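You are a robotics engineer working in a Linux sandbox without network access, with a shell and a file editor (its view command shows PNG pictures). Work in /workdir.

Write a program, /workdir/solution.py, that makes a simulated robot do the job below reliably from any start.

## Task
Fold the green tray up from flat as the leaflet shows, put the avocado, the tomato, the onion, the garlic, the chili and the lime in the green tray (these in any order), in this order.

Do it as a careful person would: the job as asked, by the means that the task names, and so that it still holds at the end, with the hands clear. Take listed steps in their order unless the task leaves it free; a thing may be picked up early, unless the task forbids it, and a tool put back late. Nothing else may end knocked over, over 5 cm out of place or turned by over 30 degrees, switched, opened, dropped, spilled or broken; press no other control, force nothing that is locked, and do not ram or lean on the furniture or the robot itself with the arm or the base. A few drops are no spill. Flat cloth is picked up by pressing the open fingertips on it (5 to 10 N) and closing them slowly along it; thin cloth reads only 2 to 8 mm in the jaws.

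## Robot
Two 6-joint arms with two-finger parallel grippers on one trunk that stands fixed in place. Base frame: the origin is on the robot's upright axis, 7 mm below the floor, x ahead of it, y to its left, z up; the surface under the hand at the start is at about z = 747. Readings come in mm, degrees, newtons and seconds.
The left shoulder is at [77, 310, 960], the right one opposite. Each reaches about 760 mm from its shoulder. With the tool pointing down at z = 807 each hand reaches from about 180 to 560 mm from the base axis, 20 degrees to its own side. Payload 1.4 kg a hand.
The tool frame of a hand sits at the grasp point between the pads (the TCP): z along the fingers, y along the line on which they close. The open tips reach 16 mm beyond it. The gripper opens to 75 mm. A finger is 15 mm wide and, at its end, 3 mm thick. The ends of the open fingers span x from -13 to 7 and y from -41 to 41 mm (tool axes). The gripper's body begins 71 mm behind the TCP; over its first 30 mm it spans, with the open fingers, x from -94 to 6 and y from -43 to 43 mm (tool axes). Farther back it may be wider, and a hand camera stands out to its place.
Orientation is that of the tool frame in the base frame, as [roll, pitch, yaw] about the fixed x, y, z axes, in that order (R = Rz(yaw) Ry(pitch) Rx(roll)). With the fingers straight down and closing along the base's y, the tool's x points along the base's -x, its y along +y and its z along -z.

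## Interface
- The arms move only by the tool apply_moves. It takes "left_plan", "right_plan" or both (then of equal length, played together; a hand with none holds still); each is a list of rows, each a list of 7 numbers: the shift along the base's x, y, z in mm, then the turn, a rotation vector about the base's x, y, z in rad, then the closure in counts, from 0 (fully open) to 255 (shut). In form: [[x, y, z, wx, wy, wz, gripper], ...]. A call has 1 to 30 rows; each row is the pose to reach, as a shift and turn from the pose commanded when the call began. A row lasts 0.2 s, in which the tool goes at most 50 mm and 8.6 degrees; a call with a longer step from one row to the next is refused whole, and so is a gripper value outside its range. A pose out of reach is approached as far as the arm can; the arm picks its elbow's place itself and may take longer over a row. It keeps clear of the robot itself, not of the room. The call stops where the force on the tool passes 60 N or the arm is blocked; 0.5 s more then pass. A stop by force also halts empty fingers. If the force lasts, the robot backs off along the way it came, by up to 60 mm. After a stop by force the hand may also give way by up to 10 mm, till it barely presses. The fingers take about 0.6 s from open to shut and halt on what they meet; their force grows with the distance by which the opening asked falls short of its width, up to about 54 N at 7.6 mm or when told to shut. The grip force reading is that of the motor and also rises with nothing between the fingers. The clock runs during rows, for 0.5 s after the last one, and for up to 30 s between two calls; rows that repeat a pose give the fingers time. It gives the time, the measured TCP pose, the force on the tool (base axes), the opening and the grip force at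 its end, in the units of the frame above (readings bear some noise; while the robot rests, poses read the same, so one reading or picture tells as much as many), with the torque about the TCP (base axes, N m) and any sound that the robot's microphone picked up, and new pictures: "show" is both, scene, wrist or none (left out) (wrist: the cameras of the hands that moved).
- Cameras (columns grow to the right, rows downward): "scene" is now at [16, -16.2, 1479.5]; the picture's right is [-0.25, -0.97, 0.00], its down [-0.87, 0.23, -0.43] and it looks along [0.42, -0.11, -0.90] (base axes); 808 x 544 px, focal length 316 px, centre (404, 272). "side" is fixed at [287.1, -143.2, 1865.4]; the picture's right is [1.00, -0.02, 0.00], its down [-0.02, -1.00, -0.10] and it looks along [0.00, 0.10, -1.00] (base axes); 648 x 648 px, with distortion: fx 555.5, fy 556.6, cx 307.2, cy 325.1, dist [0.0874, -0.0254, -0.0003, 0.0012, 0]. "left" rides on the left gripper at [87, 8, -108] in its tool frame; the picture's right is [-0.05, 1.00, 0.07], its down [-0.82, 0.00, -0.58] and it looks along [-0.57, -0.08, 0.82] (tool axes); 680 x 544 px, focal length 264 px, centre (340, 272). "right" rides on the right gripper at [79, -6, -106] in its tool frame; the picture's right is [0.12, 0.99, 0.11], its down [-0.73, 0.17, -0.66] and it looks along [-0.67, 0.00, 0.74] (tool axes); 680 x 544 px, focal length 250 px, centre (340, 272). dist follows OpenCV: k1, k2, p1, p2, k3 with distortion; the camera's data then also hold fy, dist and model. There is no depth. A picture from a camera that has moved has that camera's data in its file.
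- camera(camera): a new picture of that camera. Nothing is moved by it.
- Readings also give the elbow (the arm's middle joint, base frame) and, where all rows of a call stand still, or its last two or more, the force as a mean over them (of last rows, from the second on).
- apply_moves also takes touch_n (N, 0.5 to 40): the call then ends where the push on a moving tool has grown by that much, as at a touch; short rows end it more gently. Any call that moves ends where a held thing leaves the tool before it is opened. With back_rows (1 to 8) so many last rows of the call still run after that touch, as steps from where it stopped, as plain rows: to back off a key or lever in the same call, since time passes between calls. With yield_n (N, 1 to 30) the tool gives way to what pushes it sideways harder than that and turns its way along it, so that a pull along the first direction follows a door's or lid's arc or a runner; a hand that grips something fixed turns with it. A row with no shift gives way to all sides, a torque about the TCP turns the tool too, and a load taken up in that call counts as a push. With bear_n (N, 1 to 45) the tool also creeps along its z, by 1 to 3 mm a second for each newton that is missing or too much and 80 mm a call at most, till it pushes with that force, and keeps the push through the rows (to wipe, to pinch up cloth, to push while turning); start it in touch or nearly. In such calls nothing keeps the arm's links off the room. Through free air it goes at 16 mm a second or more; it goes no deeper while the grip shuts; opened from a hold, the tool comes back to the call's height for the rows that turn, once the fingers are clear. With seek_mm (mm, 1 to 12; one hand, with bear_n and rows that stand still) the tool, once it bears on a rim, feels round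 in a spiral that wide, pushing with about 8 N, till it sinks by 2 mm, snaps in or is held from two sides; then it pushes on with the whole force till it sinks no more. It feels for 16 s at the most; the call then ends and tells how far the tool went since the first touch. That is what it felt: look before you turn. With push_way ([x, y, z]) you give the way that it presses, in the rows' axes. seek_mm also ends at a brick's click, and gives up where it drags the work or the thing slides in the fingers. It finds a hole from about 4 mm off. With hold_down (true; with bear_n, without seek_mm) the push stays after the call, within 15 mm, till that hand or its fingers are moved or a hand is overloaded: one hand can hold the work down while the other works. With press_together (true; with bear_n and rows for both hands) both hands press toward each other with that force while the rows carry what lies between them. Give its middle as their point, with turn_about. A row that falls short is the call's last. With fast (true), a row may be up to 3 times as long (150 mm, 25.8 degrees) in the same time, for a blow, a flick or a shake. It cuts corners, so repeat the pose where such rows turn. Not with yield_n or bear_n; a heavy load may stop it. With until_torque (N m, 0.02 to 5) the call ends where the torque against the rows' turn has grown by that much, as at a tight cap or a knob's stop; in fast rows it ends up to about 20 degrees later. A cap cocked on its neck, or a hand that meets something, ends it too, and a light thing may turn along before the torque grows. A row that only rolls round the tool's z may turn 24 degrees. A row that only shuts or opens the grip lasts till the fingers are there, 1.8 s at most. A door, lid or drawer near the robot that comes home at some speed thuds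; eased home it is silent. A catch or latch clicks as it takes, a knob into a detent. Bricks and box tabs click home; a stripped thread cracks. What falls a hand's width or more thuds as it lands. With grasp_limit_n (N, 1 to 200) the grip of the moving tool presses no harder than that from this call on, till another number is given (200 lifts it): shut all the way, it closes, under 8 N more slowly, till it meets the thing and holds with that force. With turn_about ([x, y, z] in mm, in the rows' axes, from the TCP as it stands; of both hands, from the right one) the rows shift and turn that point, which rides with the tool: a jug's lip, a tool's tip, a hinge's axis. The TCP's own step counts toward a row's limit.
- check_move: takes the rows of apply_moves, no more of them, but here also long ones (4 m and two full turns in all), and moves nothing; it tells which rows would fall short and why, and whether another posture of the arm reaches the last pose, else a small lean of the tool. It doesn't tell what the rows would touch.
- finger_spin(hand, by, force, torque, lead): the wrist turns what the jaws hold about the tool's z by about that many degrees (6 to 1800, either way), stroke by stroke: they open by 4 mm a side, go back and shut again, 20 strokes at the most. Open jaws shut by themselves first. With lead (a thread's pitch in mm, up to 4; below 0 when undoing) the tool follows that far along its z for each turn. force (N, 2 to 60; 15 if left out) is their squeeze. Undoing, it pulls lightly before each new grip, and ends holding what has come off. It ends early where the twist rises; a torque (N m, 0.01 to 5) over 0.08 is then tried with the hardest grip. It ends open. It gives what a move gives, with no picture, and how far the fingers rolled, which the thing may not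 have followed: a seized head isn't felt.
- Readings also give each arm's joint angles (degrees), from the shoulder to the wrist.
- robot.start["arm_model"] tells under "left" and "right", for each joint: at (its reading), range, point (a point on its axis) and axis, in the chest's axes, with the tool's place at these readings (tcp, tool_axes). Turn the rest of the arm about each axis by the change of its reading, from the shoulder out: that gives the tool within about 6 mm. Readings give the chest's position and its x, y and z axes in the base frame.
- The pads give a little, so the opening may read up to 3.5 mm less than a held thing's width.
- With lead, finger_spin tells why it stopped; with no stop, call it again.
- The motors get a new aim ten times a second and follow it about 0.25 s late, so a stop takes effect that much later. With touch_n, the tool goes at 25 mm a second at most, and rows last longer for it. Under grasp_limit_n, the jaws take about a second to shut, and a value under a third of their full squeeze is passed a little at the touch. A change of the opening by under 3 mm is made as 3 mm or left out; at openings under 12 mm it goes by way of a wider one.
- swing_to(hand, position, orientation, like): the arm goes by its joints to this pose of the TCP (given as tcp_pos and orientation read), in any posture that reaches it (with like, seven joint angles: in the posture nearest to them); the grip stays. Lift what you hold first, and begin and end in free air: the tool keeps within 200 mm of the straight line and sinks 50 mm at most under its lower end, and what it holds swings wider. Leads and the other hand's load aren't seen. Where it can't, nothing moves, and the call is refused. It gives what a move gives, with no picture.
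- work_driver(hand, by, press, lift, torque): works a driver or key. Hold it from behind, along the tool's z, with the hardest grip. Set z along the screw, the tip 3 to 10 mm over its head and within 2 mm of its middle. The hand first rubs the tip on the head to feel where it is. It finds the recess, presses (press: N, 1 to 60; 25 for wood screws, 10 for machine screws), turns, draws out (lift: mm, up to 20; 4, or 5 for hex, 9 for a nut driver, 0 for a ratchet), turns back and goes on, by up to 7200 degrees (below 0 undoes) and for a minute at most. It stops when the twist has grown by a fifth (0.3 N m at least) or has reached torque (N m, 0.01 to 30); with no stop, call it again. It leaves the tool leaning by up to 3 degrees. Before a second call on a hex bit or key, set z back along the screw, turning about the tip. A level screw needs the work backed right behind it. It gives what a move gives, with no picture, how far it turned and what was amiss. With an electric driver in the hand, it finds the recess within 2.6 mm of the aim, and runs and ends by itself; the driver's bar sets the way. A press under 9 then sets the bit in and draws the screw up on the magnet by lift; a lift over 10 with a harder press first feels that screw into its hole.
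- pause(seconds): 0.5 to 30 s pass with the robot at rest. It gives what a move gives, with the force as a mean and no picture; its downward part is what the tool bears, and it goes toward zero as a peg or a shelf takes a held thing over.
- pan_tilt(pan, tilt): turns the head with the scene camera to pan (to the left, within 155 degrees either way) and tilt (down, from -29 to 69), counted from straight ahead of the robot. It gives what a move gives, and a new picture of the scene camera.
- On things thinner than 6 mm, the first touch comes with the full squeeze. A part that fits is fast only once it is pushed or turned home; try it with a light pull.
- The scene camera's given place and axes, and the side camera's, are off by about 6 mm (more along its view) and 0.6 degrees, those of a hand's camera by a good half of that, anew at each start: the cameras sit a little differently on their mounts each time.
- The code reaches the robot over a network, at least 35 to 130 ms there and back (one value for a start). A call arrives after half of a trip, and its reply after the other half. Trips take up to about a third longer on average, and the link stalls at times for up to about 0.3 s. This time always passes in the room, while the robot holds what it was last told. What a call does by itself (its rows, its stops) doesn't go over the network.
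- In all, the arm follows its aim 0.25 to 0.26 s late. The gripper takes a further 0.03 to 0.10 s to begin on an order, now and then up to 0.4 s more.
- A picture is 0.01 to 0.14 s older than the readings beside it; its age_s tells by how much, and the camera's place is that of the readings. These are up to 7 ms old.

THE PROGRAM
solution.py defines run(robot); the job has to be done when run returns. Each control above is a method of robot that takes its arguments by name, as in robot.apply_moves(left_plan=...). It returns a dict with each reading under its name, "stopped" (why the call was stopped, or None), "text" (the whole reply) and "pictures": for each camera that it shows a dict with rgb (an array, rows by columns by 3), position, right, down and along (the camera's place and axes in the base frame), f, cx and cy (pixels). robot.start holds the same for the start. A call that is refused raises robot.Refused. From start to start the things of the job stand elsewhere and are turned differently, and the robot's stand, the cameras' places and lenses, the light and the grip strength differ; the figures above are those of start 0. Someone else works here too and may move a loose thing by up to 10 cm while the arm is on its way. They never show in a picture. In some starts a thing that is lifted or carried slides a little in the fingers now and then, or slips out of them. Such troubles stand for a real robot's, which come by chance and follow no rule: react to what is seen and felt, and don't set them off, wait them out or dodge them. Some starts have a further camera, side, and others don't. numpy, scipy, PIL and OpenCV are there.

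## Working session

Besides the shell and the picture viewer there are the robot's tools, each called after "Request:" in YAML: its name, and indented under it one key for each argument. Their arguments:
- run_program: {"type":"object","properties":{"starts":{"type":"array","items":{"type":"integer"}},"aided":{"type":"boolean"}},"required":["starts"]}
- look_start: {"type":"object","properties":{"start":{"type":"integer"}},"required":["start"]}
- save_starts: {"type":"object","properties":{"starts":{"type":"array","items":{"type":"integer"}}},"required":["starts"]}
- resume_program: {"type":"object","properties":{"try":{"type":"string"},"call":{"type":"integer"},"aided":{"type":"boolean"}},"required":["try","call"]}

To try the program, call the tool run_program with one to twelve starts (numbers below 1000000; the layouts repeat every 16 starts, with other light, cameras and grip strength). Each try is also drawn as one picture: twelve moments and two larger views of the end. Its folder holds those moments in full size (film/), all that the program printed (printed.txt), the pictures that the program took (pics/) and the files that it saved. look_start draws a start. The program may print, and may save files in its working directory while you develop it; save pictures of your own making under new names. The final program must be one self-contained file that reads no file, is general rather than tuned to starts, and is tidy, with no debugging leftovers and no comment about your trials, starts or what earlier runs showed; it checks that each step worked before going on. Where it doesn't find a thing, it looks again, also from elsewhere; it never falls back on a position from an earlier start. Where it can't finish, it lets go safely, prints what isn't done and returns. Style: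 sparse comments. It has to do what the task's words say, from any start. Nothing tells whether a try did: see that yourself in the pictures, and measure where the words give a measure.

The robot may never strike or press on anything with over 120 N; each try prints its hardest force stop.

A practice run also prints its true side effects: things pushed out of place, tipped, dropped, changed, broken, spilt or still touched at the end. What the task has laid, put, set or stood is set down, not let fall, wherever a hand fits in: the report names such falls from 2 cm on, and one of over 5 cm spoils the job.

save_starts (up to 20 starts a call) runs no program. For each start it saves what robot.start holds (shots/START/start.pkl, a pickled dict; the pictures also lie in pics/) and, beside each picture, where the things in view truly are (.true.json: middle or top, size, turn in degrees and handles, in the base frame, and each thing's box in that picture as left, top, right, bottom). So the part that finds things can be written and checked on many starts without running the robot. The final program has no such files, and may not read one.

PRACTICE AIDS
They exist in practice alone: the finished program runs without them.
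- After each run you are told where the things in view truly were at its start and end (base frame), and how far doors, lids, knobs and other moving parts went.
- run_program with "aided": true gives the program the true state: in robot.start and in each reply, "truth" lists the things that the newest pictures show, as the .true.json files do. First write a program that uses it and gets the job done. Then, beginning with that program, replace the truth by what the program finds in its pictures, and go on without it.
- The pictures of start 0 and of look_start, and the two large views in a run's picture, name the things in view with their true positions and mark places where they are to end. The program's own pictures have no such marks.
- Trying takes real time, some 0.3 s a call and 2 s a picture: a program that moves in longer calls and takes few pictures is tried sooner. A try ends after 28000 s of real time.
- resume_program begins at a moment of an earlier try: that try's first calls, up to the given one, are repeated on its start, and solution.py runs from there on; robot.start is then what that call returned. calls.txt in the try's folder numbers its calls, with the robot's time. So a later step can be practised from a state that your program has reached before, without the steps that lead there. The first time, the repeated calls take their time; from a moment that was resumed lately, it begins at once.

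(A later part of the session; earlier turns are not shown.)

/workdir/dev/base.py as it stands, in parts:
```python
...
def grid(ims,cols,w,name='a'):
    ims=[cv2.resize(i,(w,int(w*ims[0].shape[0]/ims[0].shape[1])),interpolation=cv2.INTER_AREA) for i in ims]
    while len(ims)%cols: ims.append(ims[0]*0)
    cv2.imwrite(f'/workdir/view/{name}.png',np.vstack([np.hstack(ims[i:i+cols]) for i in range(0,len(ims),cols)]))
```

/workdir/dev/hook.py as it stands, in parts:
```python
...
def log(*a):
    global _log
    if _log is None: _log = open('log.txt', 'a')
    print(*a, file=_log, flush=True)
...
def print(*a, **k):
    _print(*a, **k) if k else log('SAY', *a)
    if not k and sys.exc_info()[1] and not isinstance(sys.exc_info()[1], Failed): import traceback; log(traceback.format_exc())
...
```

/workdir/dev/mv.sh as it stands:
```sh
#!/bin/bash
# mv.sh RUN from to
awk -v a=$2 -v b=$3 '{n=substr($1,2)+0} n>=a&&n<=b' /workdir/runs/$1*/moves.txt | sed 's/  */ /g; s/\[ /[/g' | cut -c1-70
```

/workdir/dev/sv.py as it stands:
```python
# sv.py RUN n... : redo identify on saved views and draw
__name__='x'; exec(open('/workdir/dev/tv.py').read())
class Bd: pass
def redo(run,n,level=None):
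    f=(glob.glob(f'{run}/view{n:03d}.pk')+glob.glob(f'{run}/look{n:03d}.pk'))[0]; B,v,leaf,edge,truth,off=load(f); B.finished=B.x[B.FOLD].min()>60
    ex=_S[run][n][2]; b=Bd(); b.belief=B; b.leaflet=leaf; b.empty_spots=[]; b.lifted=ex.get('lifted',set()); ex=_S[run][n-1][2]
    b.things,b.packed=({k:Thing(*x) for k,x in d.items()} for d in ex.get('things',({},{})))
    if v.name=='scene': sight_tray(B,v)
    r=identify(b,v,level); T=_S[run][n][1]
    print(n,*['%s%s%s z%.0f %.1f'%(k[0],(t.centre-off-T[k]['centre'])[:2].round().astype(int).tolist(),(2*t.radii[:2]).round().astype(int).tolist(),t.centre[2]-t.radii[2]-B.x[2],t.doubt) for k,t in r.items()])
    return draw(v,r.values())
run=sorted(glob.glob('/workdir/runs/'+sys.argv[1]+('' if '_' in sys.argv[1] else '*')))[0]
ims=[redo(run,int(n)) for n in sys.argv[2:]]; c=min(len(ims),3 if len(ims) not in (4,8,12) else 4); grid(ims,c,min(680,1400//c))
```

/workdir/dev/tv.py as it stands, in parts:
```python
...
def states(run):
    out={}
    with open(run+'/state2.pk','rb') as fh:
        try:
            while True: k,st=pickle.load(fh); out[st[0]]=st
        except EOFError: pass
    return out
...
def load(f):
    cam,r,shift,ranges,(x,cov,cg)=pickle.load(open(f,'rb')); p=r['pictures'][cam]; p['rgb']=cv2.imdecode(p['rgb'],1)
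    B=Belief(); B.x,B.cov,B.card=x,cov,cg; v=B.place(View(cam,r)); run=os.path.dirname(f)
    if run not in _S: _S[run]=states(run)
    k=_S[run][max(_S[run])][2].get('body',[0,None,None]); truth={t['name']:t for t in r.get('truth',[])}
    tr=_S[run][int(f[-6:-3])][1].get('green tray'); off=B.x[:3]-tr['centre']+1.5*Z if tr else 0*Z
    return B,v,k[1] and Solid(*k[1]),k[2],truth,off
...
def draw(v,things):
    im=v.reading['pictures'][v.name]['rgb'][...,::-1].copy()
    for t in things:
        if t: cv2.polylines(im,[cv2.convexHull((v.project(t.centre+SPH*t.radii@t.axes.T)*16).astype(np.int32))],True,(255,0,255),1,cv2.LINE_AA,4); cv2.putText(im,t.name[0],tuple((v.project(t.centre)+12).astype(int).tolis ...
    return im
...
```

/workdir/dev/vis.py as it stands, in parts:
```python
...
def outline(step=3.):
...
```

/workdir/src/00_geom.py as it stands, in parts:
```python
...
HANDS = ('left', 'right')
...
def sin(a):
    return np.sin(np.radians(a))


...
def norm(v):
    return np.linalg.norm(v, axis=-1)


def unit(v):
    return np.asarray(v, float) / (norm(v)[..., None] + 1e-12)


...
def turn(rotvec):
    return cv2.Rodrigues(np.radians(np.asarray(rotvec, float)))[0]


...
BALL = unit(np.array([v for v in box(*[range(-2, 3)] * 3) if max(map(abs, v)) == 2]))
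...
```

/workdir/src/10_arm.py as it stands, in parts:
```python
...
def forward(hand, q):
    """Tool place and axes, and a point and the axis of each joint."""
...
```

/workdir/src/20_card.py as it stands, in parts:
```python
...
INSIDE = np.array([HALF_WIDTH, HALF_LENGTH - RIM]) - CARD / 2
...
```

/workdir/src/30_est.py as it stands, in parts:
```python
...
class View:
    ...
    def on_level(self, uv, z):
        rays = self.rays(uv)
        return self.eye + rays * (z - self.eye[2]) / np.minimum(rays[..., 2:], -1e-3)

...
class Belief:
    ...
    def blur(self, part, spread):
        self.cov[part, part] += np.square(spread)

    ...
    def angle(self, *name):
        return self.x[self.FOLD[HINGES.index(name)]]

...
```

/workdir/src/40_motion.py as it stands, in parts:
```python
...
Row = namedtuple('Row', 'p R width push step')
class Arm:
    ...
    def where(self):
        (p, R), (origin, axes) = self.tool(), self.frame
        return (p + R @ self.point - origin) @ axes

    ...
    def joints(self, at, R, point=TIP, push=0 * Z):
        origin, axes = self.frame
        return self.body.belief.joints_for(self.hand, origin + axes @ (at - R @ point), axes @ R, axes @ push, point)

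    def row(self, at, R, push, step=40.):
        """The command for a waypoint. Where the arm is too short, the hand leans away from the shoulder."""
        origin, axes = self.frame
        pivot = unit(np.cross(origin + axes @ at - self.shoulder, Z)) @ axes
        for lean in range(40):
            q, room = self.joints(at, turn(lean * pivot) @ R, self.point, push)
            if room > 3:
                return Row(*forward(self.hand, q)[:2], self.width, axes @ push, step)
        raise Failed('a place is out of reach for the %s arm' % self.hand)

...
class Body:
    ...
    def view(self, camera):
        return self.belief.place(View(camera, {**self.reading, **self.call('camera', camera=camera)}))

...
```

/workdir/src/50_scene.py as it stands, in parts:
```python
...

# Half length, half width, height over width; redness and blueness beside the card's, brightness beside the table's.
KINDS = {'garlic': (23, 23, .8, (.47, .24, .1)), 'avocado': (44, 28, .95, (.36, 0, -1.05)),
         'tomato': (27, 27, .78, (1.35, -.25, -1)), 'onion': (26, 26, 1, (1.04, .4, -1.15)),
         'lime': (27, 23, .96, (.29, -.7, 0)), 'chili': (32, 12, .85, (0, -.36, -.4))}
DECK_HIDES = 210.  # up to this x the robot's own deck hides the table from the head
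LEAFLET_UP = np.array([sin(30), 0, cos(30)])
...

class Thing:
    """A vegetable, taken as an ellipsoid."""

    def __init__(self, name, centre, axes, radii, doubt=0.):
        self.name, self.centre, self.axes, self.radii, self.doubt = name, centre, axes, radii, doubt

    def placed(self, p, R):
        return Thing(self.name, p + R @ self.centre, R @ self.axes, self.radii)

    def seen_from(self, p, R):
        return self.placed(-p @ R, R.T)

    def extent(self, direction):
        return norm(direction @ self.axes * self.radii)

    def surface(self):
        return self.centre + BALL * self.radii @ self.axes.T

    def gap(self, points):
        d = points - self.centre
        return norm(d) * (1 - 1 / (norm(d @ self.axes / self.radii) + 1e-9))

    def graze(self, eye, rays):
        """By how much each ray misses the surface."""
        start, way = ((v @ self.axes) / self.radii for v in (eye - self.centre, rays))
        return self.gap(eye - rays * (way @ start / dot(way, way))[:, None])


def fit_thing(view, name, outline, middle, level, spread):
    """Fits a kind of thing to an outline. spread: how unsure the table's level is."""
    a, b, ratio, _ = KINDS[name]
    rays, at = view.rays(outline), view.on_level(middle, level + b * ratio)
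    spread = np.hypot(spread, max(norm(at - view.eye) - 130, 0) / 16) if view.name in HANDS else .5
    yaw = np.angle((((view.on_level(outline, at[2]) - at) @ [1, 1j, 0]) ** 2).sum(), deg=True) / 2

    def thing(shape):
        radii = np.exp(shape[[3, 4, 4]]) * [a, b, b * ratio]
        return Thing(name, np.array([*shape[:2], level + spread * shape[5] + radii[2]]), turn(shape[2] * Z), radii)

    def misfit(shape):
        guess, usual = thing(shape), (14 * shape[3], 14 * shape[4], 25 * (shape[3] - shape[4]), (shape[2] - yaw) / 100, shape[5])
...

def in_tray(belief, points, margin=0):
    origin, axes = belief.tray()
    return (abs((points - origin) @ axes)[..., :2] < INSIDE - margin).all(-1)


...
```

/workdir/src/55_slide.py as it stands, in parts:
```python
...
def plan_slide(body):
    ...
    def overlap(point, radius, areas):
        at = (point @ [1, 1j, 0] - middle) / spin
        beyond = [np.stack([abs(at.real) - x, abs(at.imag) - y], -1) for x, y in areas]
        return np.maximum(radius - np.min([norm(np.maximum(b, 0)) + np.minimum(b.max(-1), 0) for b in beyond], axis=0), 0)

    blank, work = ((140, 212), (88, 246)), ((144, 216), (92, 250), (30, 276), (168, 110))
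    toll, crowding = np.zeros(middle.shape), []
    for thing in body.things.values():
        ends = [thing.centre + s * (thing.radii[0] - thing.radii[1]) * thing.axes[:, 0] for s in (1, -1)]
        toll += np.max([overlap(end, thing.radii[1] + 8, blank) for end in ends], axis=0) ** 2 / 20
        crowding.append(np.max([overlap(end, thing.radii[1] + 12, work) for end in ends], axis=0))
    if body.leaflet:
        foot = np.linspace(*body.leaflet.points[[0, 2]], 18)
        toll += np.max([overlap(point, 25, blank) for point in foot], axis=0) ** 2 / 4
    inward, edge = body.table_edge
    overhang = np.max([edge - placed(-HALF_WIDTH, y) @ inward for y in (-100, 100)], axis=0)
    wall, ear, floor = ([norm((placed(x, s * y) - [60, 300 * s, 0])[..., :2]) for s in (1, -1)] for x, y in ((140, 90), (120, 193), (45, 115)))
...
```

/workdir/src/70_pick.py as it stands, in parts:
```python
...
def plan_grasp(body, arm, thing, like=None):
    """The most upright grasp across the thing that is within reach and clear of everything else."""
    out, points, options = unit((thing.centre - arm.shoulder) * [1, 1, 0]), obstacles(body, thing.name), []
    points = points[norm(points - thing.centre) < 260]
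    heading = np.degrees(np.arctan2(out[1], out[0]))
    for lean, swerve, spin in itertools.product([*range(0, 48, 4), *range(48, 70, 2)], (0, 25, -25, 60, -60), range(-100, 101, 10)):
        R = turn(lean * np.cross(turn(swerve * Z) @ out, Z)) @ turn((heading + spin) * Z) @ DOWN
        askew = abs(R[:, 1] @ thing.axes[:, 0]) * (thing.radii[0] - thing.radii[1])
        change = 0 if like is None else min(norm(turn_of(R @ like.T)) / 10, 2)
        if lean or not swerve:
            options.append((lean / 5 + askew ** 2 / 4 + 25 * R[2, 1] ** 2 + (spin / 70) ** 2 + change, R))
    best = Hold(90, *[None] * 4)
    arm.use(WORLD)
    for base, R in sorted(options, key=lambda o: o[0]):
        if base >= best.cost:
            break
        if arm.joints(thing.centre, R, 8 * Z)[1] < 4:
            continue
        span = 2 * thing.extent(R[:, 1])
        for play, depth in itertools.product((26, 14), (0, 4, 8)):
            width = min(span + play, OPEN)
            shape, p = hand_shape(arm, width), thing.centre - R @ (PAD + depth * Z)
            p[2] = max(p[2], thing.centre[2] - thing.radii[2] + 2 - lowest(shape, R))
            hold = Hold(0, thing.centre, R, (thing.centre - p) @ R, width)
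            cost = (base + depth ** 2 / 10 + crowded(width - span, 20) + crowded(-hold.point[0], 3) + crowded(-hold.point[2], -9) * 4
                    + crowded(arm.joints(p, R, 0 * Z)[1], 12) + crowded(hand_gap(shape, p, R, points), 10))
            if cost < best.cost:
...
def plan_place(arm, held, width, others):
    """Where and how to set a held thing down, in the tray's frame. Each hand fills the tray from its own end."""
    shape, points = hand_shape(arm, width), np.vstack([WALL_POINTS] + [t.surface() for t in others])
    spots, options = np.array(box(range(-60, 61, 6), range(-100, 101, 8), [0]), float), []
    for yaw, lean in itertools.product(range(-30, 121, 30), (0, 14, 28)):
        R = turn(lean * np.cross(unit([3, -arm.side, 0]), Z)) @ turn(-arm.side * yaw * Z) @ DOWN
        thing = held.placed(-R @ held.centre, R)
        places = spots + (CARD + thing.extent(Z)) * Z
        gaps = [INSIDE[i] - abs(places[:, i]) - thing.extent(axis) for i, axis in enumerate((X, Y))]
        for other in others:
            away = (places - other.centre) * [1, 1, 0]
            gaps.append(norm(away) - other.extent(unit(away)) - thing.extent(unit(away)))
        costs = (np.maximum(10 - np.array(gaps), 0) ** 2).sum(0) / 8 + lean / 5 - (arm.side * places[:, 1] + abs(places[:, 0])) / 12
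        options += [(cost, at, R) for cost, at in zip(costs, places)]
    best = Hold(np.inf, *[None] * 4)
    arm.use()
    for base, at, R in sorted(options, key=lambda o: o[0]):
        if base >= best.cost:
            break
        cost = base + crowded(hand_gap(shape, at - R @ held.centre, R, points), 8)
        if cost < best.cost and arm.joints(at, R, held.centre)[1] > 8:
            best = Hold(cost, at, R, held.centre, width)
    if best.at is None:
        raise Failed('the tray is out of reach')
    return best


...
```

View /workdir/view/a.png

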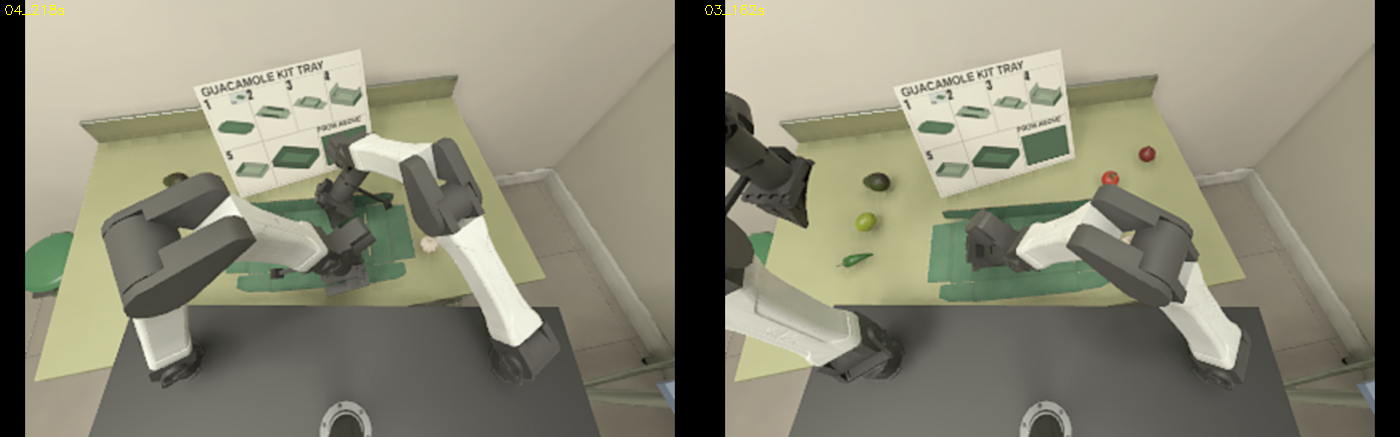

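```bash
cd /workdir && python3 - <<'E'
s=open('src/40_motion.py').read()
s=s.replace('''Where the arm is too short, the hand leans away from the shoulder."""''','''Where the arm is too short or the wrist would meet the leaflet, the hand leans away."""''')
s=s.replace("""            if room > 3:
                return Row(*forward(self.hand, q)[:2], self.width, axes @ push, step)
""","""            p, turned, points, spindles = forward(self.hand, q)
            if room > 3 and not (leaflet and leaflet.gap(points[4] + 50 * self.side * spindles[4]) < 52):
                return Row(p, turned, self.width, axes @ push, step)
""").replace("""        origin, axes = self.frame
        pivot = unit(""","""        (origin, axes), leaflet = self.frame, self.body.leaflet
        pivot = unit(""")
open('src/40_motion.py','w').write(s)
E
cat > dev/rg.sh <<'E'
#!/bin/bash
awk -v a=$2 -v b=$3 '{ if (match($0,/#[0-9]+/)) n=substr($0,RSTART+1,RLENGTH-1)+0; if (n>=a && n<=b) print }' /workdir/runs/$1/log.txt | grep -v "OOR" | sed 's/  */ /g; s/\[ /[/g' | cut -c1-${4:-130}
E
chmod +x dev/rg.sh; dev/rg.sh 090_start8 436 456; dev/mv.sh 090_start8 446 455 | tr '\n' ';'; echo; dev/rg.sh 090_start7 438 508 | grep -v "survey"; python3 dev/sv.py 090_start8 441 443 447 454
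```

```text
#438 survey T [379,44,750,0] a[5,-4]1.1 C[1,0]1.0 G[1,1]0.6 L[0,1]0.6 O[-3,-1]0.9 T[-1,0]1.2
#441 ~sees [-14,7] [90,54] z-1 in[25,0,74] 1.3
#443 ~sees [-8,4] [92,55] z2 in[4,0,92] 1.2
#445 ~sees [-14,9] [88,53] z-2 in[3,2,50] 1.2
#447 ~lower [682,195,775] lean36 yaw-47 w75 [-1,2,2] F[-1,0,0] 
#449 ~felt 0 F[1,2,9]
#449 ~sees [-15,11] [87,52] z-0 in[-1,-3,-2] 1.2
#454 pick avocado w45.1 60.0 [-3,0,1]
 #455 stopped in row 5 (left hand): the held thing left the tool; the commanded pose is now the measured one
#446 lower l [659 210 814] w74.8 g0 [5 0 0];#447 lower l [681 197 777] w74.8 g0 [-1 0 0];#448 feel_table l [682 196 771] w74.8 g0 [2 0 4];#449 feel_table l [684 196 774] w74.8 g0 [1 2 9];#450 grasp l [680 196 773] w74.8 g0 [3 0 -1];#451 grasp l [680 197 775] w45.1 g6 [-3 0 0];#453 grasp l [644 222 852] w45.1 g8 [4 -1 -1];#454 grasp l [391 223 854] w45.1 g6 [3 1 -1];#455 sight_tray l [22 92 104] w26.0 g0 [1 -1 0];
#441 ~sees [-5,-2] [77,57] z-4 in[-2,-7,87] 0.9
#443 ~sees [-9,-2] [80,57] z-2 in[-3,-4,54] 0.8
#445 ~lower [634,422,770] lean24 yaw-27 w75 [-2,-1,2] F[-4,0,0] 
#446 ~felt 3 F[1,1,7]
#447 ~sees [-8,-6] [90,59] z3 in[-9,-2,-4] 0.9
#452 pick avocado w55.3 59.0 [-5,0,-2]
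#454 ~sight_tray l 51/101 T[390 -54 743 -2] tip[30 13 104] w55 F[-3 3 -1]
SAY Looking again: the tray was not found.
#459 ~lower [635,418,774] lean24 yaw-27 w55 [-2,1,-4] F[5,2,1] 
#469 ~sees [-7,6] [45,45] z-1 in[4,-1,87] 0.5
#471 ~sees [-7,8] [45,46] z-1 in[-4,1,54] 0.5
#473 ~lower [373,-355,762] lean0 yaw-70 w71 [0,1,1] F[-1,1,1] 
#474 ~felt 0 F[-3,-1,10]
#475 ~sees NOT ['onion', 'tomato']
#475 ~sees [-7,8] [45,46] z-0 in[-6,0,-2] 0.5
#480 pick garlic w46.1 48.0 [-6,0,0]
#482 ~sight_tray r 154/18 B90(89) T[369 -166 743 -7] tip[35 -15 104] w46 F[-4 -2 0]
#485 ~lower [-30,-20,21] lean0 yaw90 w46 [-1,0,-2] F[-1,0,7] 
#495 ~sees [1,-4] [102,57] z6 in[2,-7,69] 1.2
#497 ~sees [0,-5] [103,57] z6 in[-7,-1,44] 1.2
#499 ~lower [614,430,770] lean20 yaw-6 w75 [1,-1,1] F[-5,-1,1] 
#500 ~felt 3 F[1,-1,8]
#501 ~sees [-4,-9] [100,62] z3 in[-2,-4,-9] 1.6
 #505 stopped in row 4 (left hand): the held thing left the tool; the commanded pose is now the measured one
#507 pick avocado w0.0 59.0 [-5,0,-2]
SAY Looking again: the avocado slipped out of the fingers.
441 a[-14, 7][90, 54] z-1 1.3
443 a[-8, 3][93, 55] z2 1.2 g[300, -323][46, 46] z-1 1.9 l[312, -483][54, 45] z-22 2.7 c[189, -232][65, 24] z44 2.8Traceback (most recent call last):
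  File "/workdir/dev/sv.py", line 13, in <module>
    ims=[redo(run,int(n)) for n in sys.argv[2:]]; c=min(len(ims),3 if len(ims) not in (4,8,12) else 4); grid(ims,c,min(680,1400//c))
         ~~~~^^^^^^^^^^^^
  File "/workdir/dev/sv.py", line 5, in redo
    f=(glob.glob(f'{run}/view{n:03d}.pk')+glob.glob(f'{run}/look{n:03d}.pk'))[0]; B,v,leaf,edge,truth,off=load(f); B.finished=B.x[B.FOLD].min()>60
      ~~~~~~~~~~~~~~~~~~~~~~~~~~~~~~~~~~~~~~~~~~~~~~~~~~~~~~~~~~~~~~~~~~~~~~~^^^
IndexError: list index out of range
```

```bash
cd /workdir && python3 - <<'E'
s=open('dev/sv.py').read()
s=s[:s.index('run=sorted')]+'''ims=[]
for a in sys.argv[1:]:
    if '_' in a: run=glob.glob('/workdir/runs/'+a)[0]
    else: ims.append(redo(run,int(a)))
c=min(len(ims),3 if len(ims) not in (4,7,8,10,11,12) else 4); grid(ims,c,min(680,1400//c))
'''
s=s.replace("    print(n,*","    os.environ.get('Q') or print(n,*")
open('dev/sv.py','w').write(s)
E
Q=1 python3 dev/sv.py 090_start8 443 445 090_start7 443 447 454 497 501 475; python3 - <<'E'
__name__='x'; exec(open('/workdir/dev/tv.py').read())
S=states('/workdir/runs/090_start7'); last=None
for n in sorted(S):
    t=S[n][1].get('avocado'); k=t and (t['centre'],t['yaw'],t['tilt'])
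    if k!=last and n>440 and k[0][2]<790: print(n,k,end='; ')
    last=k
E
```

```text
449 ([634.0, 427.0, 768.0], -23.0, 5); 458 ([616.0, 435.0, 781.0], 151.0, 108); 459 ([604.0, 434.0, 763.0], 158.0, 141); 461 ([605.0, 437.0, 761.0], 165.0, 145); 503 ([605.0, 436.0, 761.0], 166.0, 145); 505 ([600.0, 438.0, 761.0], 170.0, 145); 524 ([600.0, 430.0, 761.0], 167.0, 145); 526 ([573.0, 436.0, 761.0], 163.0, 145); 544 ([574.0, 431.0, 761.0], 166.0, 145); 547 ([418.0, 425.0, 765.0], -178.0, 158); 548 ([412.0, 425.0, 761.0], -179.0, 145); 570 ([413.0, 425.0, 761.0], -179.0, 145); 578 ([410.0, -145.0, 767.0], -154.0, 139); 579 ([405.0, -146.0, 768.0], -154.0, 139); 580 ([408.0, -149.0, 764.0], -160.0, 145); 
```

View /workdir/view/a.png

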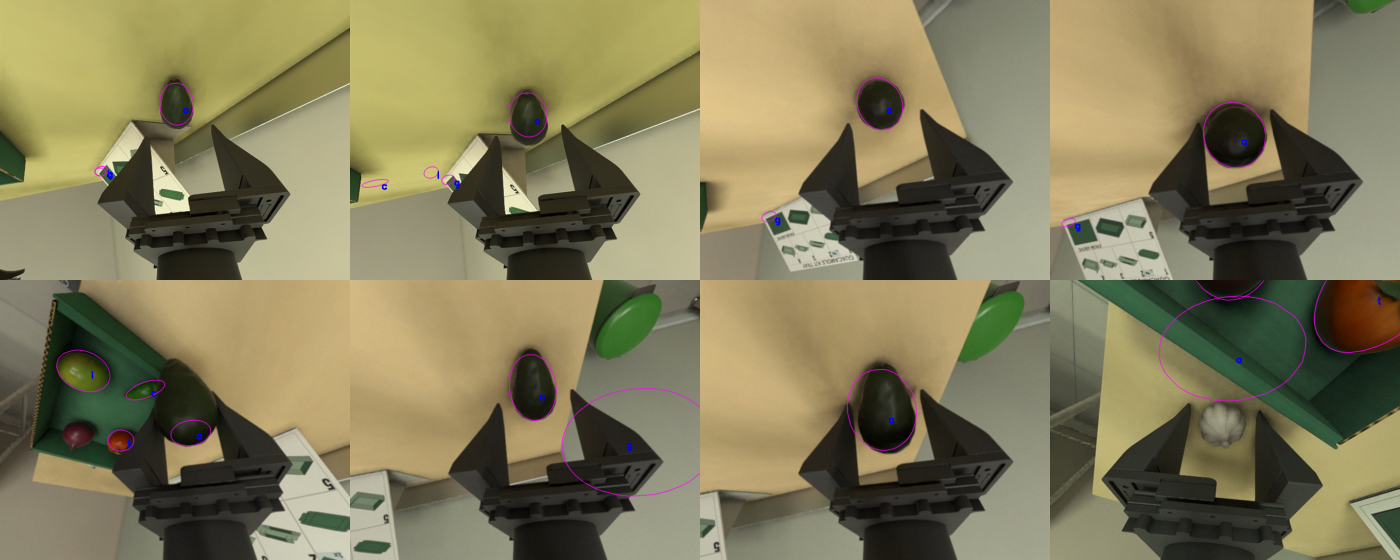

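```bash
cd /workdir && dev/mv.sh 090_start7 502 506 | tr '\n' ';'; dev/mv.sh 090_start7 523 526 | tr '\n' ';'; dev/mv.sh 090_start7 543 547 | tr '\n' ';'; echo; python3 - <<'E'
s=open('src/50_scene.py').read()
s=s.replace("DECK_HIDES = 210.","TAPERED = {'avocado': (.6, 15), 'chili': (.45, 6)}  # length of the blunt end over that of the thin end; slope of the axis\nDECK_HIDES = 210.")
s=s.replace("'avocado': (44, 28,","'avocado': (56, 28,").replace("'chili': (32, 12,","'chili': (47, 12,")
a=s.index('class Thing:'); b=s.index('def in_tray')
s=s[:a]+'''class Thing:
    """A vegetable, taken as two half ellipsoids that meet where it is widest."""

    def __init__(self, name, centre, axes, radii, doubt=0.):
        self.name, self.centre, self.axes, self.radii, self.doubt = name, centre, axes, radii, doubt
        self.blunt = radii * [TAPERED.get(name, [1])[0], 1, 1]

    def placed(self, p, R):
        return Thing(self.name, p + R @ self.centre, R @ self.axes, self.radii)

    def seen_from(self, p, R):
        return self.placed(-p @ R, R.T)

    def radii_towards(self, local):
        return np.where(local[..., :1] < 0, self.blunt, self.radii)

    def extent(self, direction):
        local = direction @ self.axes
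        return norm(local * self.radii_towards(local))

    def surface(self):
        return self.centre + BALL * self.radii_towards(BALL) @ self.axes.T

    def gap(self, points):
        local = (points - self.centre) @ self.axes
        return norm(local) * (1 - 1 / (norm(local / self.radii_towards(local)) + 1e-9))

    def graze(self, eye, rays):
        """By how much each ray misses the surface."""
        start, way, misses = (eye - self.centre) @ self.axes, rays @ self.axes, []
        for radii in (self.radii, self.blunt):
            nearest = start - way * (way @ (start / radii ** 2) / norm(way / radii) ** 2)[:, None]
            scaled = nearest / self.radii_towards(nearest)
            misses.append((norm(scaled) - 1) / norm(unit(scaled) / self.radii_towards(nearest)))
        return np.min(misses, axis=0)


def fit_thing(view, name, outline, middle, level, spread):
    """Fits a kind of thing to an outline. spread: how unsure the table's level is."""
    (a, b, ratio, _), slope = KINDS[name], turn(TAPERED.get(name, (1, 0))[1] * Y)
    rays, at = view.rays(outline), view.on_level(middle, level + b * ratio)
    spread = np.hypot(spread, max(norm(at - view.eye) - 130, 0) / 16) if view.name in HANDS else .5
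    yaw = np.angle((((view.on_level(outline, at[2]) - at) @ [1, 1j, 0]) ** 2).sum(), deg=True) / 2

    def thing(shape):
        radii = np.exp(shape[[3, 4, 4]]) * [a, b, b * ratio]
        return Thing(name, np.array([*shape[:2], level + spread * shape[5] + radii[2]]), turn(shape[2] * Z) @ slope, radii)

    def misfit(shape):
        guess, usual = thing(shape), (14 * shape[3], 14 * shape[4], 25 * (shape[3] - shape[4]), sin(shape[2] - yaw) / 2, shape[5])
        return np.r_[np.arcsinh(guess.graze(view.eye, rays) * norm(at - view.eye) / norm(guess.centre - view.eye) / 1.5), usual]

    fits = [least_squares(misfit, [*at[:2], start, .02, 0, 0], x_scale=[1, 1, 5, .03, .03, .3], max_nfev=30, ftol=1e-4)
            for start in (yaw, yaw + 180)[:1 + (name in TAPERED)]]
    fit = min(fits, key=lambda f: f.cost)
    found = thing(fit.x)
    found.doubt = np.mean(abs(fit.fun[:-5])) / 2 + 2 * abs(fit.x[3:5]).sum()
    return found


'''+s[b:]
s=s.replace("# Half length, half width,","# Longest radius, half width,")
open('src/50_scene.py','w').write(s)
s=open('src/55_slide.py').read()
s=s.replace("ends = [thing.centre + s * (thing.radii[0] - thing.radii[1]) * thing.axes[:, 0] for s in (1, -1)]","ends = [thing.centre + (thing.extent(way) - thing.radii[1]) * way for way in (thing.axes[:, 0], -thing.axes[:, 0])]")
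open('src/55_slide.py','w').write(s)
s=open('src/70_pick.py').read()
s=s.replace("span = 2 * thing.extent(R[:, 1])","span = 2 * max(thing.extent(R[:, 1]), thing.extent(-R[:, 1]))").replace("* (thing.radii[0] - thing.radii[1])","* ((thing.radii[0] + thing.blunt[0]) / 2 - thing.radii[1])")
s=s.replace("gaps = [INSIDE[i] - abs(places[:, i]) - thing.extent(axis) for i, axis in enumerate((X, Y))]","gaps = [INSIDE @ abs(way[:2]) - places @ way - thing.extent(way) for way in (X, Y, -X, -Y)]").replace("- thing.extent(unit(away)))","- thing.extent(-unit(away)))")
open('src/70_pick.py','w').write(s)
E
python3 dev/sv.py 090_start8 443 445 090_start7 443 447 497 501 088_start10 311 314 342 345 090_start6 509 514 | sed 's/ [glot]\[[^z]*z[-0-9]* [0-9.]*//g'
```

```text
#502 grasp l [611 426 774] w75.0 g0 [2 0 0];#503 grasp l [612 426 776] w54.0 g9 [3 1 2];#505 grasp l [602 425 809] w37.9 g0 [-5 -2 0];#506 grasp l [588 420 847] w13.9 g0 [7 1 0];#523 grasp l [603 425 776] w74.6 g0 [6 2 -1];#524 grasp l [603 425 777] w52.4 g6 [4 2 3];#526 grasp l [584 428 838] w30.8 g0 [3 0 -2];#543 grasp l [577 423 772] w74.3 g0 [4 2 -1];#544 grasp l [579 424 775] w53.3 g9 [6 2 0];#546 grasp l [564 420 845] w53.3 g8 [2 1 -2];#547 grasp l [391 418 846] w36.5 g0 [-3 -1 1];
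443 a[1, -9][119, 55] z3 1.0 c[437, 39][91, 22] z-22 2.6
445 a[-3, -5][115, 54] z-1 1.0 c[2, -389][93, 24] z-22 2.4
443 a[-16, 2][116, 57] z2 0.7
447 a[-19, -2][119, 60] z5 1.0
497 a[11, -6][120, 57] z3 0.8
501 a[11, -9][124, 59] z5 1.1
311 a[3, -1][115, 55] z0 0.6 c[224, 19][107, 31] z33 2.3
314 a[9, 0][123, 60] z6 1.2 c[220, 14][110, 29] z40 2.2
342 c[5, 2][95, 24] z-0 0.6
345 c[-2, 2][93, 23] z-1 1.1Traceback (most recent call last):
  File "/workdir/dev/sv.py", line 15, in <module>
    else: ims.append(redo(run,int(a)))
                     ~~~~^^^^^^^^^^^^
  File "/workdir/dev/sv.py", line 5, in redo
    f=(glob.glob(f'{run}/view{n:03d}.pk')+glob.glob(f'{run}/look{n:03d}.pk'))[0]; B,v,leaf,edge,truth,off=load(f); B.finished=B.x[B.FOLD].min()>60
      ~~~~~~~~~~~~~~~~~~~~~~~~~~~~~~~~~~~~~~~~~~~~~~~~~~~~~~~~~~~~~~~~~~~~~~~^^^
IndexError: list index out of range
```

```bash
cd /workdir && dev/rg.sh 090_start6 498 520; dev/rg.sh 090_start6 575 612 | grep -v survey; grep -B4 "no longer" runs/090_start6/log.txt | cut -c1-130
```

```text
#502 survey T [394,19,734,2] A[5,-1]1.3 c[-4,2]1.4 G[0,0]0.8 L[2,2]1.0 O[-2,1]1.4 T[1,1]1.0
#505 ~sees [0,0] [63,25] z1 in[-9,-1,104] 1.5
#507 ~sees [-2,1] [64,26] z2 in[-1,-4,61] 1.6
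#509 ~lower [212,339,745] lean0 yaw-25 w51 [0,-1,2] F[0,0,2] 
#513 ~felt 2 F[-1,1,2]
#514 ~sees [610,93] [61,22] z-55 in[-517,349,65] 2.2
SAY Looking again: the chili has moved.
#518 survey T [396,18,734,2] A[5,0]1.2 c[-4,2]1.6 G[0,0]0.7 L[2,2]1.1 O[-3,1]1.4 T[0,0]1.0
#575 ~sees [-10,4] [67,27] z5 in[1,0,55] 1.8
#577 ~lower [208,342,746] lean0 yaw-24 w51 [-1,0,2] F[-1,0,1] 
#581 ~felt 3 F[-1,-1,0]
#582 ~sees [429,92] [58,22] z-46 in[-371,260,53] 2.3
SAY Looking again: the chili has moved.
#589 ~sees [-5,2] [63,25] z2 in[-5,0,97] 1.5
#591 ~sees [-14,7] [68,28] z9 in[5,0,49] 2.0
#593 ~lower [204,344,746] lean0 yaw-23 w54 [2,0,1] F[0,0,0] 
#597 ~felt 3 F[0,0,1]
#598 ~sees NOT ['garlic']
#598 ~sees [-13,6] [69,28] z7 in[-5,-1,0] 1.9
#603 pick chili w15.6 27.0 [-6,0,7]
#605 ~sight_tray l 171/5 T[394 17 734 2] tip[34 10 106] w16 F[-4 3 0]
#608 ~lower [42,4,15] lean0 yaw-120 w16 [0,-1,0] F[0,-2,5] 
#375 ~lower [-30,76,28] lean0 yaw-60 w53 [-2,2,-1] F[-1,1,3] 
#382 survey T [395,17,735,2]  A[3,0]1.0 c[-4,1]1.4 g[0,-2]0.7 l[-1,2]0.5 o[-4,0]1.0 t[3,-3]0.5
#385 ~sees [170,-24] [63,24] z-3 in[-171,52,106] 1.4
#387 ~sees NOT ['lime', 'onion', 'avocado', 'tomato']
SAY Looking again: the chili is no longer in sight.
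```

```bash
cd /workdir && Q=1 python3 dev/sv.py 090_start8 443 445 090_start7 443 447 497 501 088_start10 314 345 090_start6 385 507 514 605
```

```text
(no output)
```

View /workdir/view/a.png

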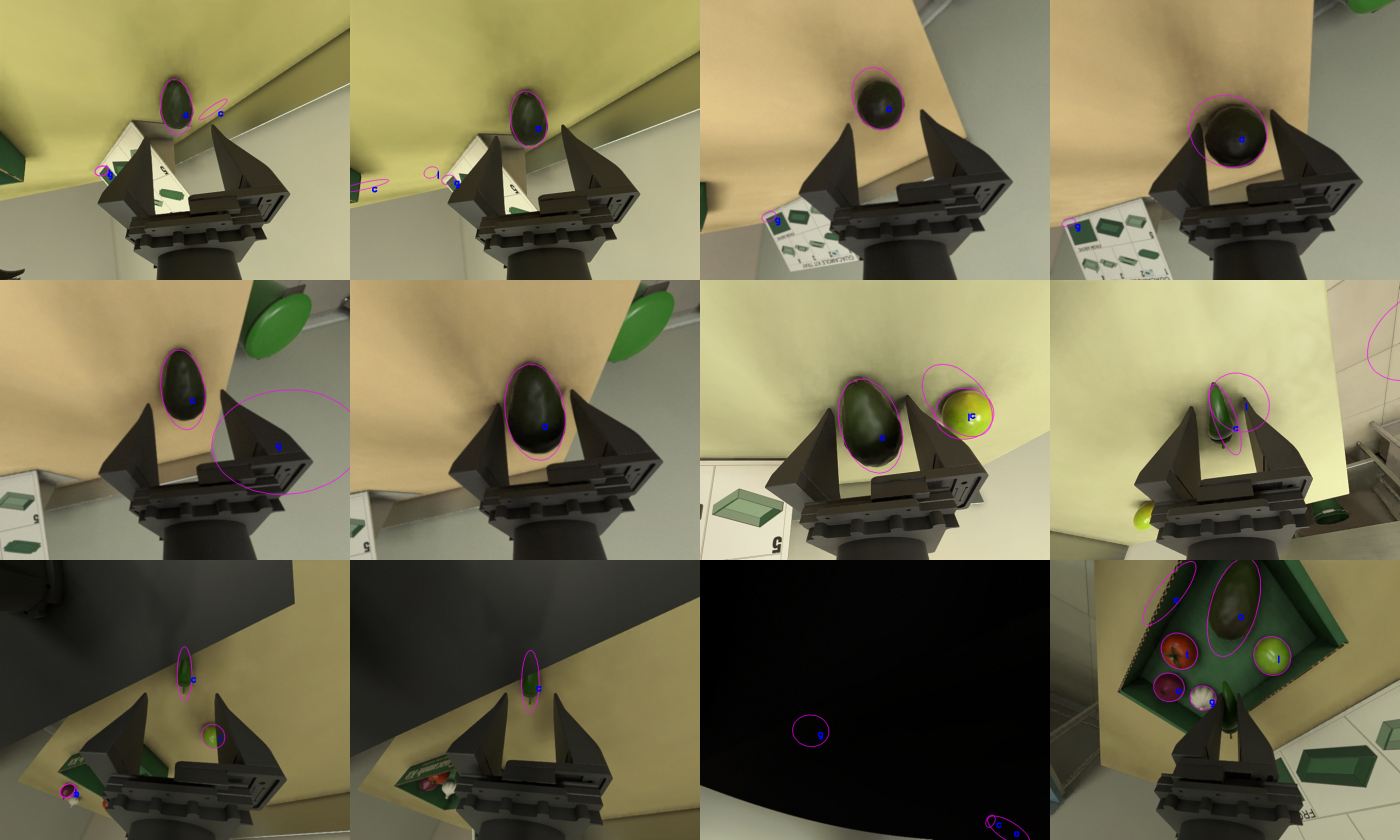

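```bash
cd /workdir && sed -i 's/t.centre+SPH\*t.radii@t.axes.T/t.centre+SPH*t.radii_towards(SPH)@t.axes.T/' dev/tv.py && python3 - <<'E'
__name__='x'; exec(open('/workdir/dev/tv.py').read())
for run,n in (('090_start6',514),('090_start6',598),('090_start12',415)):
    B,v,*_=load(f'/workdir/runs/{run}/view{n}.pk'); print(run,'told',v.told[0],'est',v.eye,'level',B.x[2].round())
B,v,*_=load('/workdir/runs/090_start6/view507.pk'); g=v.colour[...,2]
for col in (100,250,500):
    r=np.argmax(np.diff(cv2.blur(g,(5,3))[:400,col])); print('wrist ray',v.eye,[v.on_level(np.array([col,r+.5]),z)[0].round() for z in (800,820,840)])
B,v,*_=load('/workdir/runs/090_start6/view502.pk'); g=v.colour[...,2]
for col in (300,400,500):
    r=330+np.argmin(np.diff(cv2.blur(g,(9,3))[330:400,col])); print('head',r,[v.on_level(np.array([col,r+.5]),z)[0].round() for z in (734,800,820,840)])
E
grep -n "pick\|SAY" runs/090_start5/log.txt | head -8 | tr '\n' ';'; echo; awk '/pick lime/{f=1} f' runs/090_start5/log.txt | grep -v "survey\|sight_tray" | head -42 | cut -c1-100
```

```text
090_start6 told [137.6 379.4 860.5] est [136.7 387.4 863.2] level 734.0
090_start6 told [128.2 380.5 860.6] est [127.1 388.7 863.2] level 734.0
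090_start12 told [ 134.  -350.6  864.7] est [ 134.3 -341.9  871.4] level 740.0
wrist ray [141.4 389.1 919. ] [np.float64(183.0), np.float64(176.0), np.float64(169.0)]
wrist ray [141.4 389.1 919. ] [np.float64(184.0), np.float64(177.0), np.float64(170.0)]
wrist ray [141.4 389.1 919. ] [np.float64(185.0), np.float64(178.0), np.float64(170.0)]
head 365 [np.float64(187.0), np.float64(172.0), np.float64(167.0), np.float64(162.0)]
head 360 [np.float64(196.0), np.float64(180.0), np.float64(175.0), np.float64(170.0)]
head 334 [np.float64(254.0), np.float64(232.0), np.float64(226.0), np.float64(220.0)]
68:#335 pick avocado w56.3 59.0 [-7,0,-5];77:#362 pick chili w25.2 27.0 [-5,0,7];86:#389 pick garlic w46.7 48.0 [-6,0,0];95:#416 pick lime w40.8 43.0 [-5,0,-3];105:SAY Looking again: the jaws missed the tomato.;113:#463 pick tomato w52.9 58.0 [-2,0,1];123:SAY Looking again: the jaws missed the onion.;132:SAY Looking again: the jaws missed the onion.;
#416 pick lime w40.8 43.0 [-5,0,-3]
#421 ~lower [36,20,25] lean0 yaw-0 w41 [0,0,-3] F[-2,1,3] 
#431 ~sees [-23,5] [58,55] z5 in[24,-2,77] 1.7
#433 ~sees [-21,10] [59,55] z10 in[5,2,86] 1.7
#435 ~sees [-24,7] [57,55] z5 in[-5,-4,50] 1.5
#437 ~lower [663,-184,765] lean36 yaw-18 w75 [-1,0,2] F[-4,-1,1] 
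#438 ~felt 2 F[2,2,5]
#438 ~sees [-23,7] [57,55] z4 in[-7,0,-2] 1.5
SAY Looking again: the jaws missed the tomato.
#449 ~sees [-22,-2] [54,57] z3 in[22,0,79] 1.5
#451 ~sees [-29,-4] [59,55] z8 in[5,-1,84] 1.5
#453 ~sees [-21,-1] [55,55] z3 in[-14,-1,57] 1.5
#455 ~lower [684,-197,765] lean36 yaw9 w75 [1,2,2] F[-2,0,1] 
#457 ~felt 1 F[-7,-1,8]
#457 ~sees [-20,-1] [56,55] z3 in[-7,-2,-3] 1.4
#463 pick tomato w52.9 58.0 [-2,0,1]
#468 ~lower [30,-84,27] lean0 yaw90 w53 [0,-3,1] F[0,0,7] 
#478 ~sees [-19,0] [52,51] z-1 in[54,20,92] 1.1
#481 ~lower [685,-311,745] lean38 yaw-0 w75 [0,0,3] F[-4,0,1] 
#482 ~felt 5 F[-3,-1,10]
#485 ~sees [-22,3] [51,50] z2 in[35,6,99] 1.1
#486 ~sees [-22,3] [51,50] z2 in[0,-1,55] 1.1
#488 ~lower [753,-309,773] lean54 yaw5 w75 [1,-1,1] F[-3,0,1] 
SAY Looking again: the jaws missed the onion.
#500 ~sees [-16,11] [54,52] z2 in[-7,-68,88] 1.3
#502 ~sees [-21,2] [50,53] z-2 in[52,21,107] 1.1
#505 ~lower [711,-309,745] lean38 yaw-0 w75 [1,0,3] F[-3,0,2] 
#507 ~felt 2 F[-7,-1,10]
#510 ~sees [-23,2] [50,52] z-0 in[46,31,104] 1.0
#511 ~sees [-23,2] [50,52] z-0 in[3,6,60] 1.0
#513 ~lower [780,-311,772] lean62 yaw14 w75 [-1,0,1] F[-7,0,2] 
SAY Looking again: the jaws missed the onion.
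SAY Beginning a step anew: the rest was not found or could not be taken.
SAY Beginning a step anew: the rest was not found or could not be taken.
SAY Stopped: the rest was not found or could not be taken.
SAY Not done: packing the onion.
```

```bash
cd /workdir && dev/mv.sh 090_start5 439 442 | tr '\n' ';'; dev/mv.sh 090_start5 489 492 | tr '\n' ';'; echo; grep survey runs/090_start5/log.txt | sed -n '10,12p' | cut -c1-120; awk '/pick onion/{f=1} f' runs/090_start1/log.txt | grep -v "sight_tray" | sed -n 3,13p | cut -c1-110; grep -h "sees" runs/090_start5/log.txt | sed -n 7,9p;  Q=1 python3 dev/sv.py 090_start5 431 435 465 478 485 500
```

```text
#439 grasp r [664 -183 768] w74.8 g0 [6 2 -1];#440 grasp r [661 -183 766] w0.0 g6 [2 1 0];#442 grasp r [661 -183 767] w75.0 g0 [-2 0 -1];#489 grasp r [750 -308 771] w74.8 g0 [-1 -1 0];#490 grasp r [753 -309 775] w74.8 g0 [-3 1 1];#491 grasp r [754 -309 774] w0.0 g0 [-2 0 0];
#428 survey T [375,47,743,1]  A[-3,3]1.4 C[-3,-4]1.1 G[-1,1]0.6 L[0,0]0.6 o[0,0]0.7 t[0,0]1.3
#446 survey T [378,48,743,1]  A[-3,4]1.4 C[-3,-4]1.2 G[-1,1]0.7 L[0,0]0.6 o[1,-1]0.8 t[0,0]1.6
#475 survey T [376,48,743,1]  A[-3,3]1.4 C[-3,-4]1.1 G[-1,1]0.7 L[0,0]0.6 o[0,-1]0.8 T[-2,-1]1.3
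#501 survey T [391,-20,746,1]  A[-8,1]1.1 C[0,0]1.3 g[-525,865]1.5 L[-1,0]0.5 O[-2,0]0.7 T[-1,-2]1.3
#504 ~sees [-623,854] [48,50] z4 in[80,51,83] 1.3
#506 ~sees [-579,929] [46,46] z-1 in[-86,36,86] 2.1
#508 ~sees [-534,977] [47,46] z2 in[-71,14,84] 2.1
#510 ~sees [-639,967] [58,53] z13 in[89,44,70] 2.0
#512 ~sees [-576,886] [45,46] z-1 in[72,-66,85] 1.6
SAY Looking again: the garlic does not lie still.
#516 survey T [393,-20,746,1]  A[-9,1]1.1 C[1,0]1.2 g[-525,864]1.7 L[-1,0]0.5 O[-2,0]0.7 T[-2,-2]1.4
#519 ~sees [-521,864] [44,43] z-5 in[-9,-2,95] 1.2
#521 ~sees [-612,837] [44,46] z-1 in[77,47,54] 1.3
#524 ~sees [-554,902] [43,44] z-7 in[-94,-1,94] 2.2
#377 ~sees [-7,3] [45,44] z-3 in[2,6,93] 0.6
#379 ~sees [-1,6] [43,44] z-3 in[-16,4,56] 0.9
#383 ~sees [0,4] [41,41] z2 in[-3,-2,0] 1.4
```

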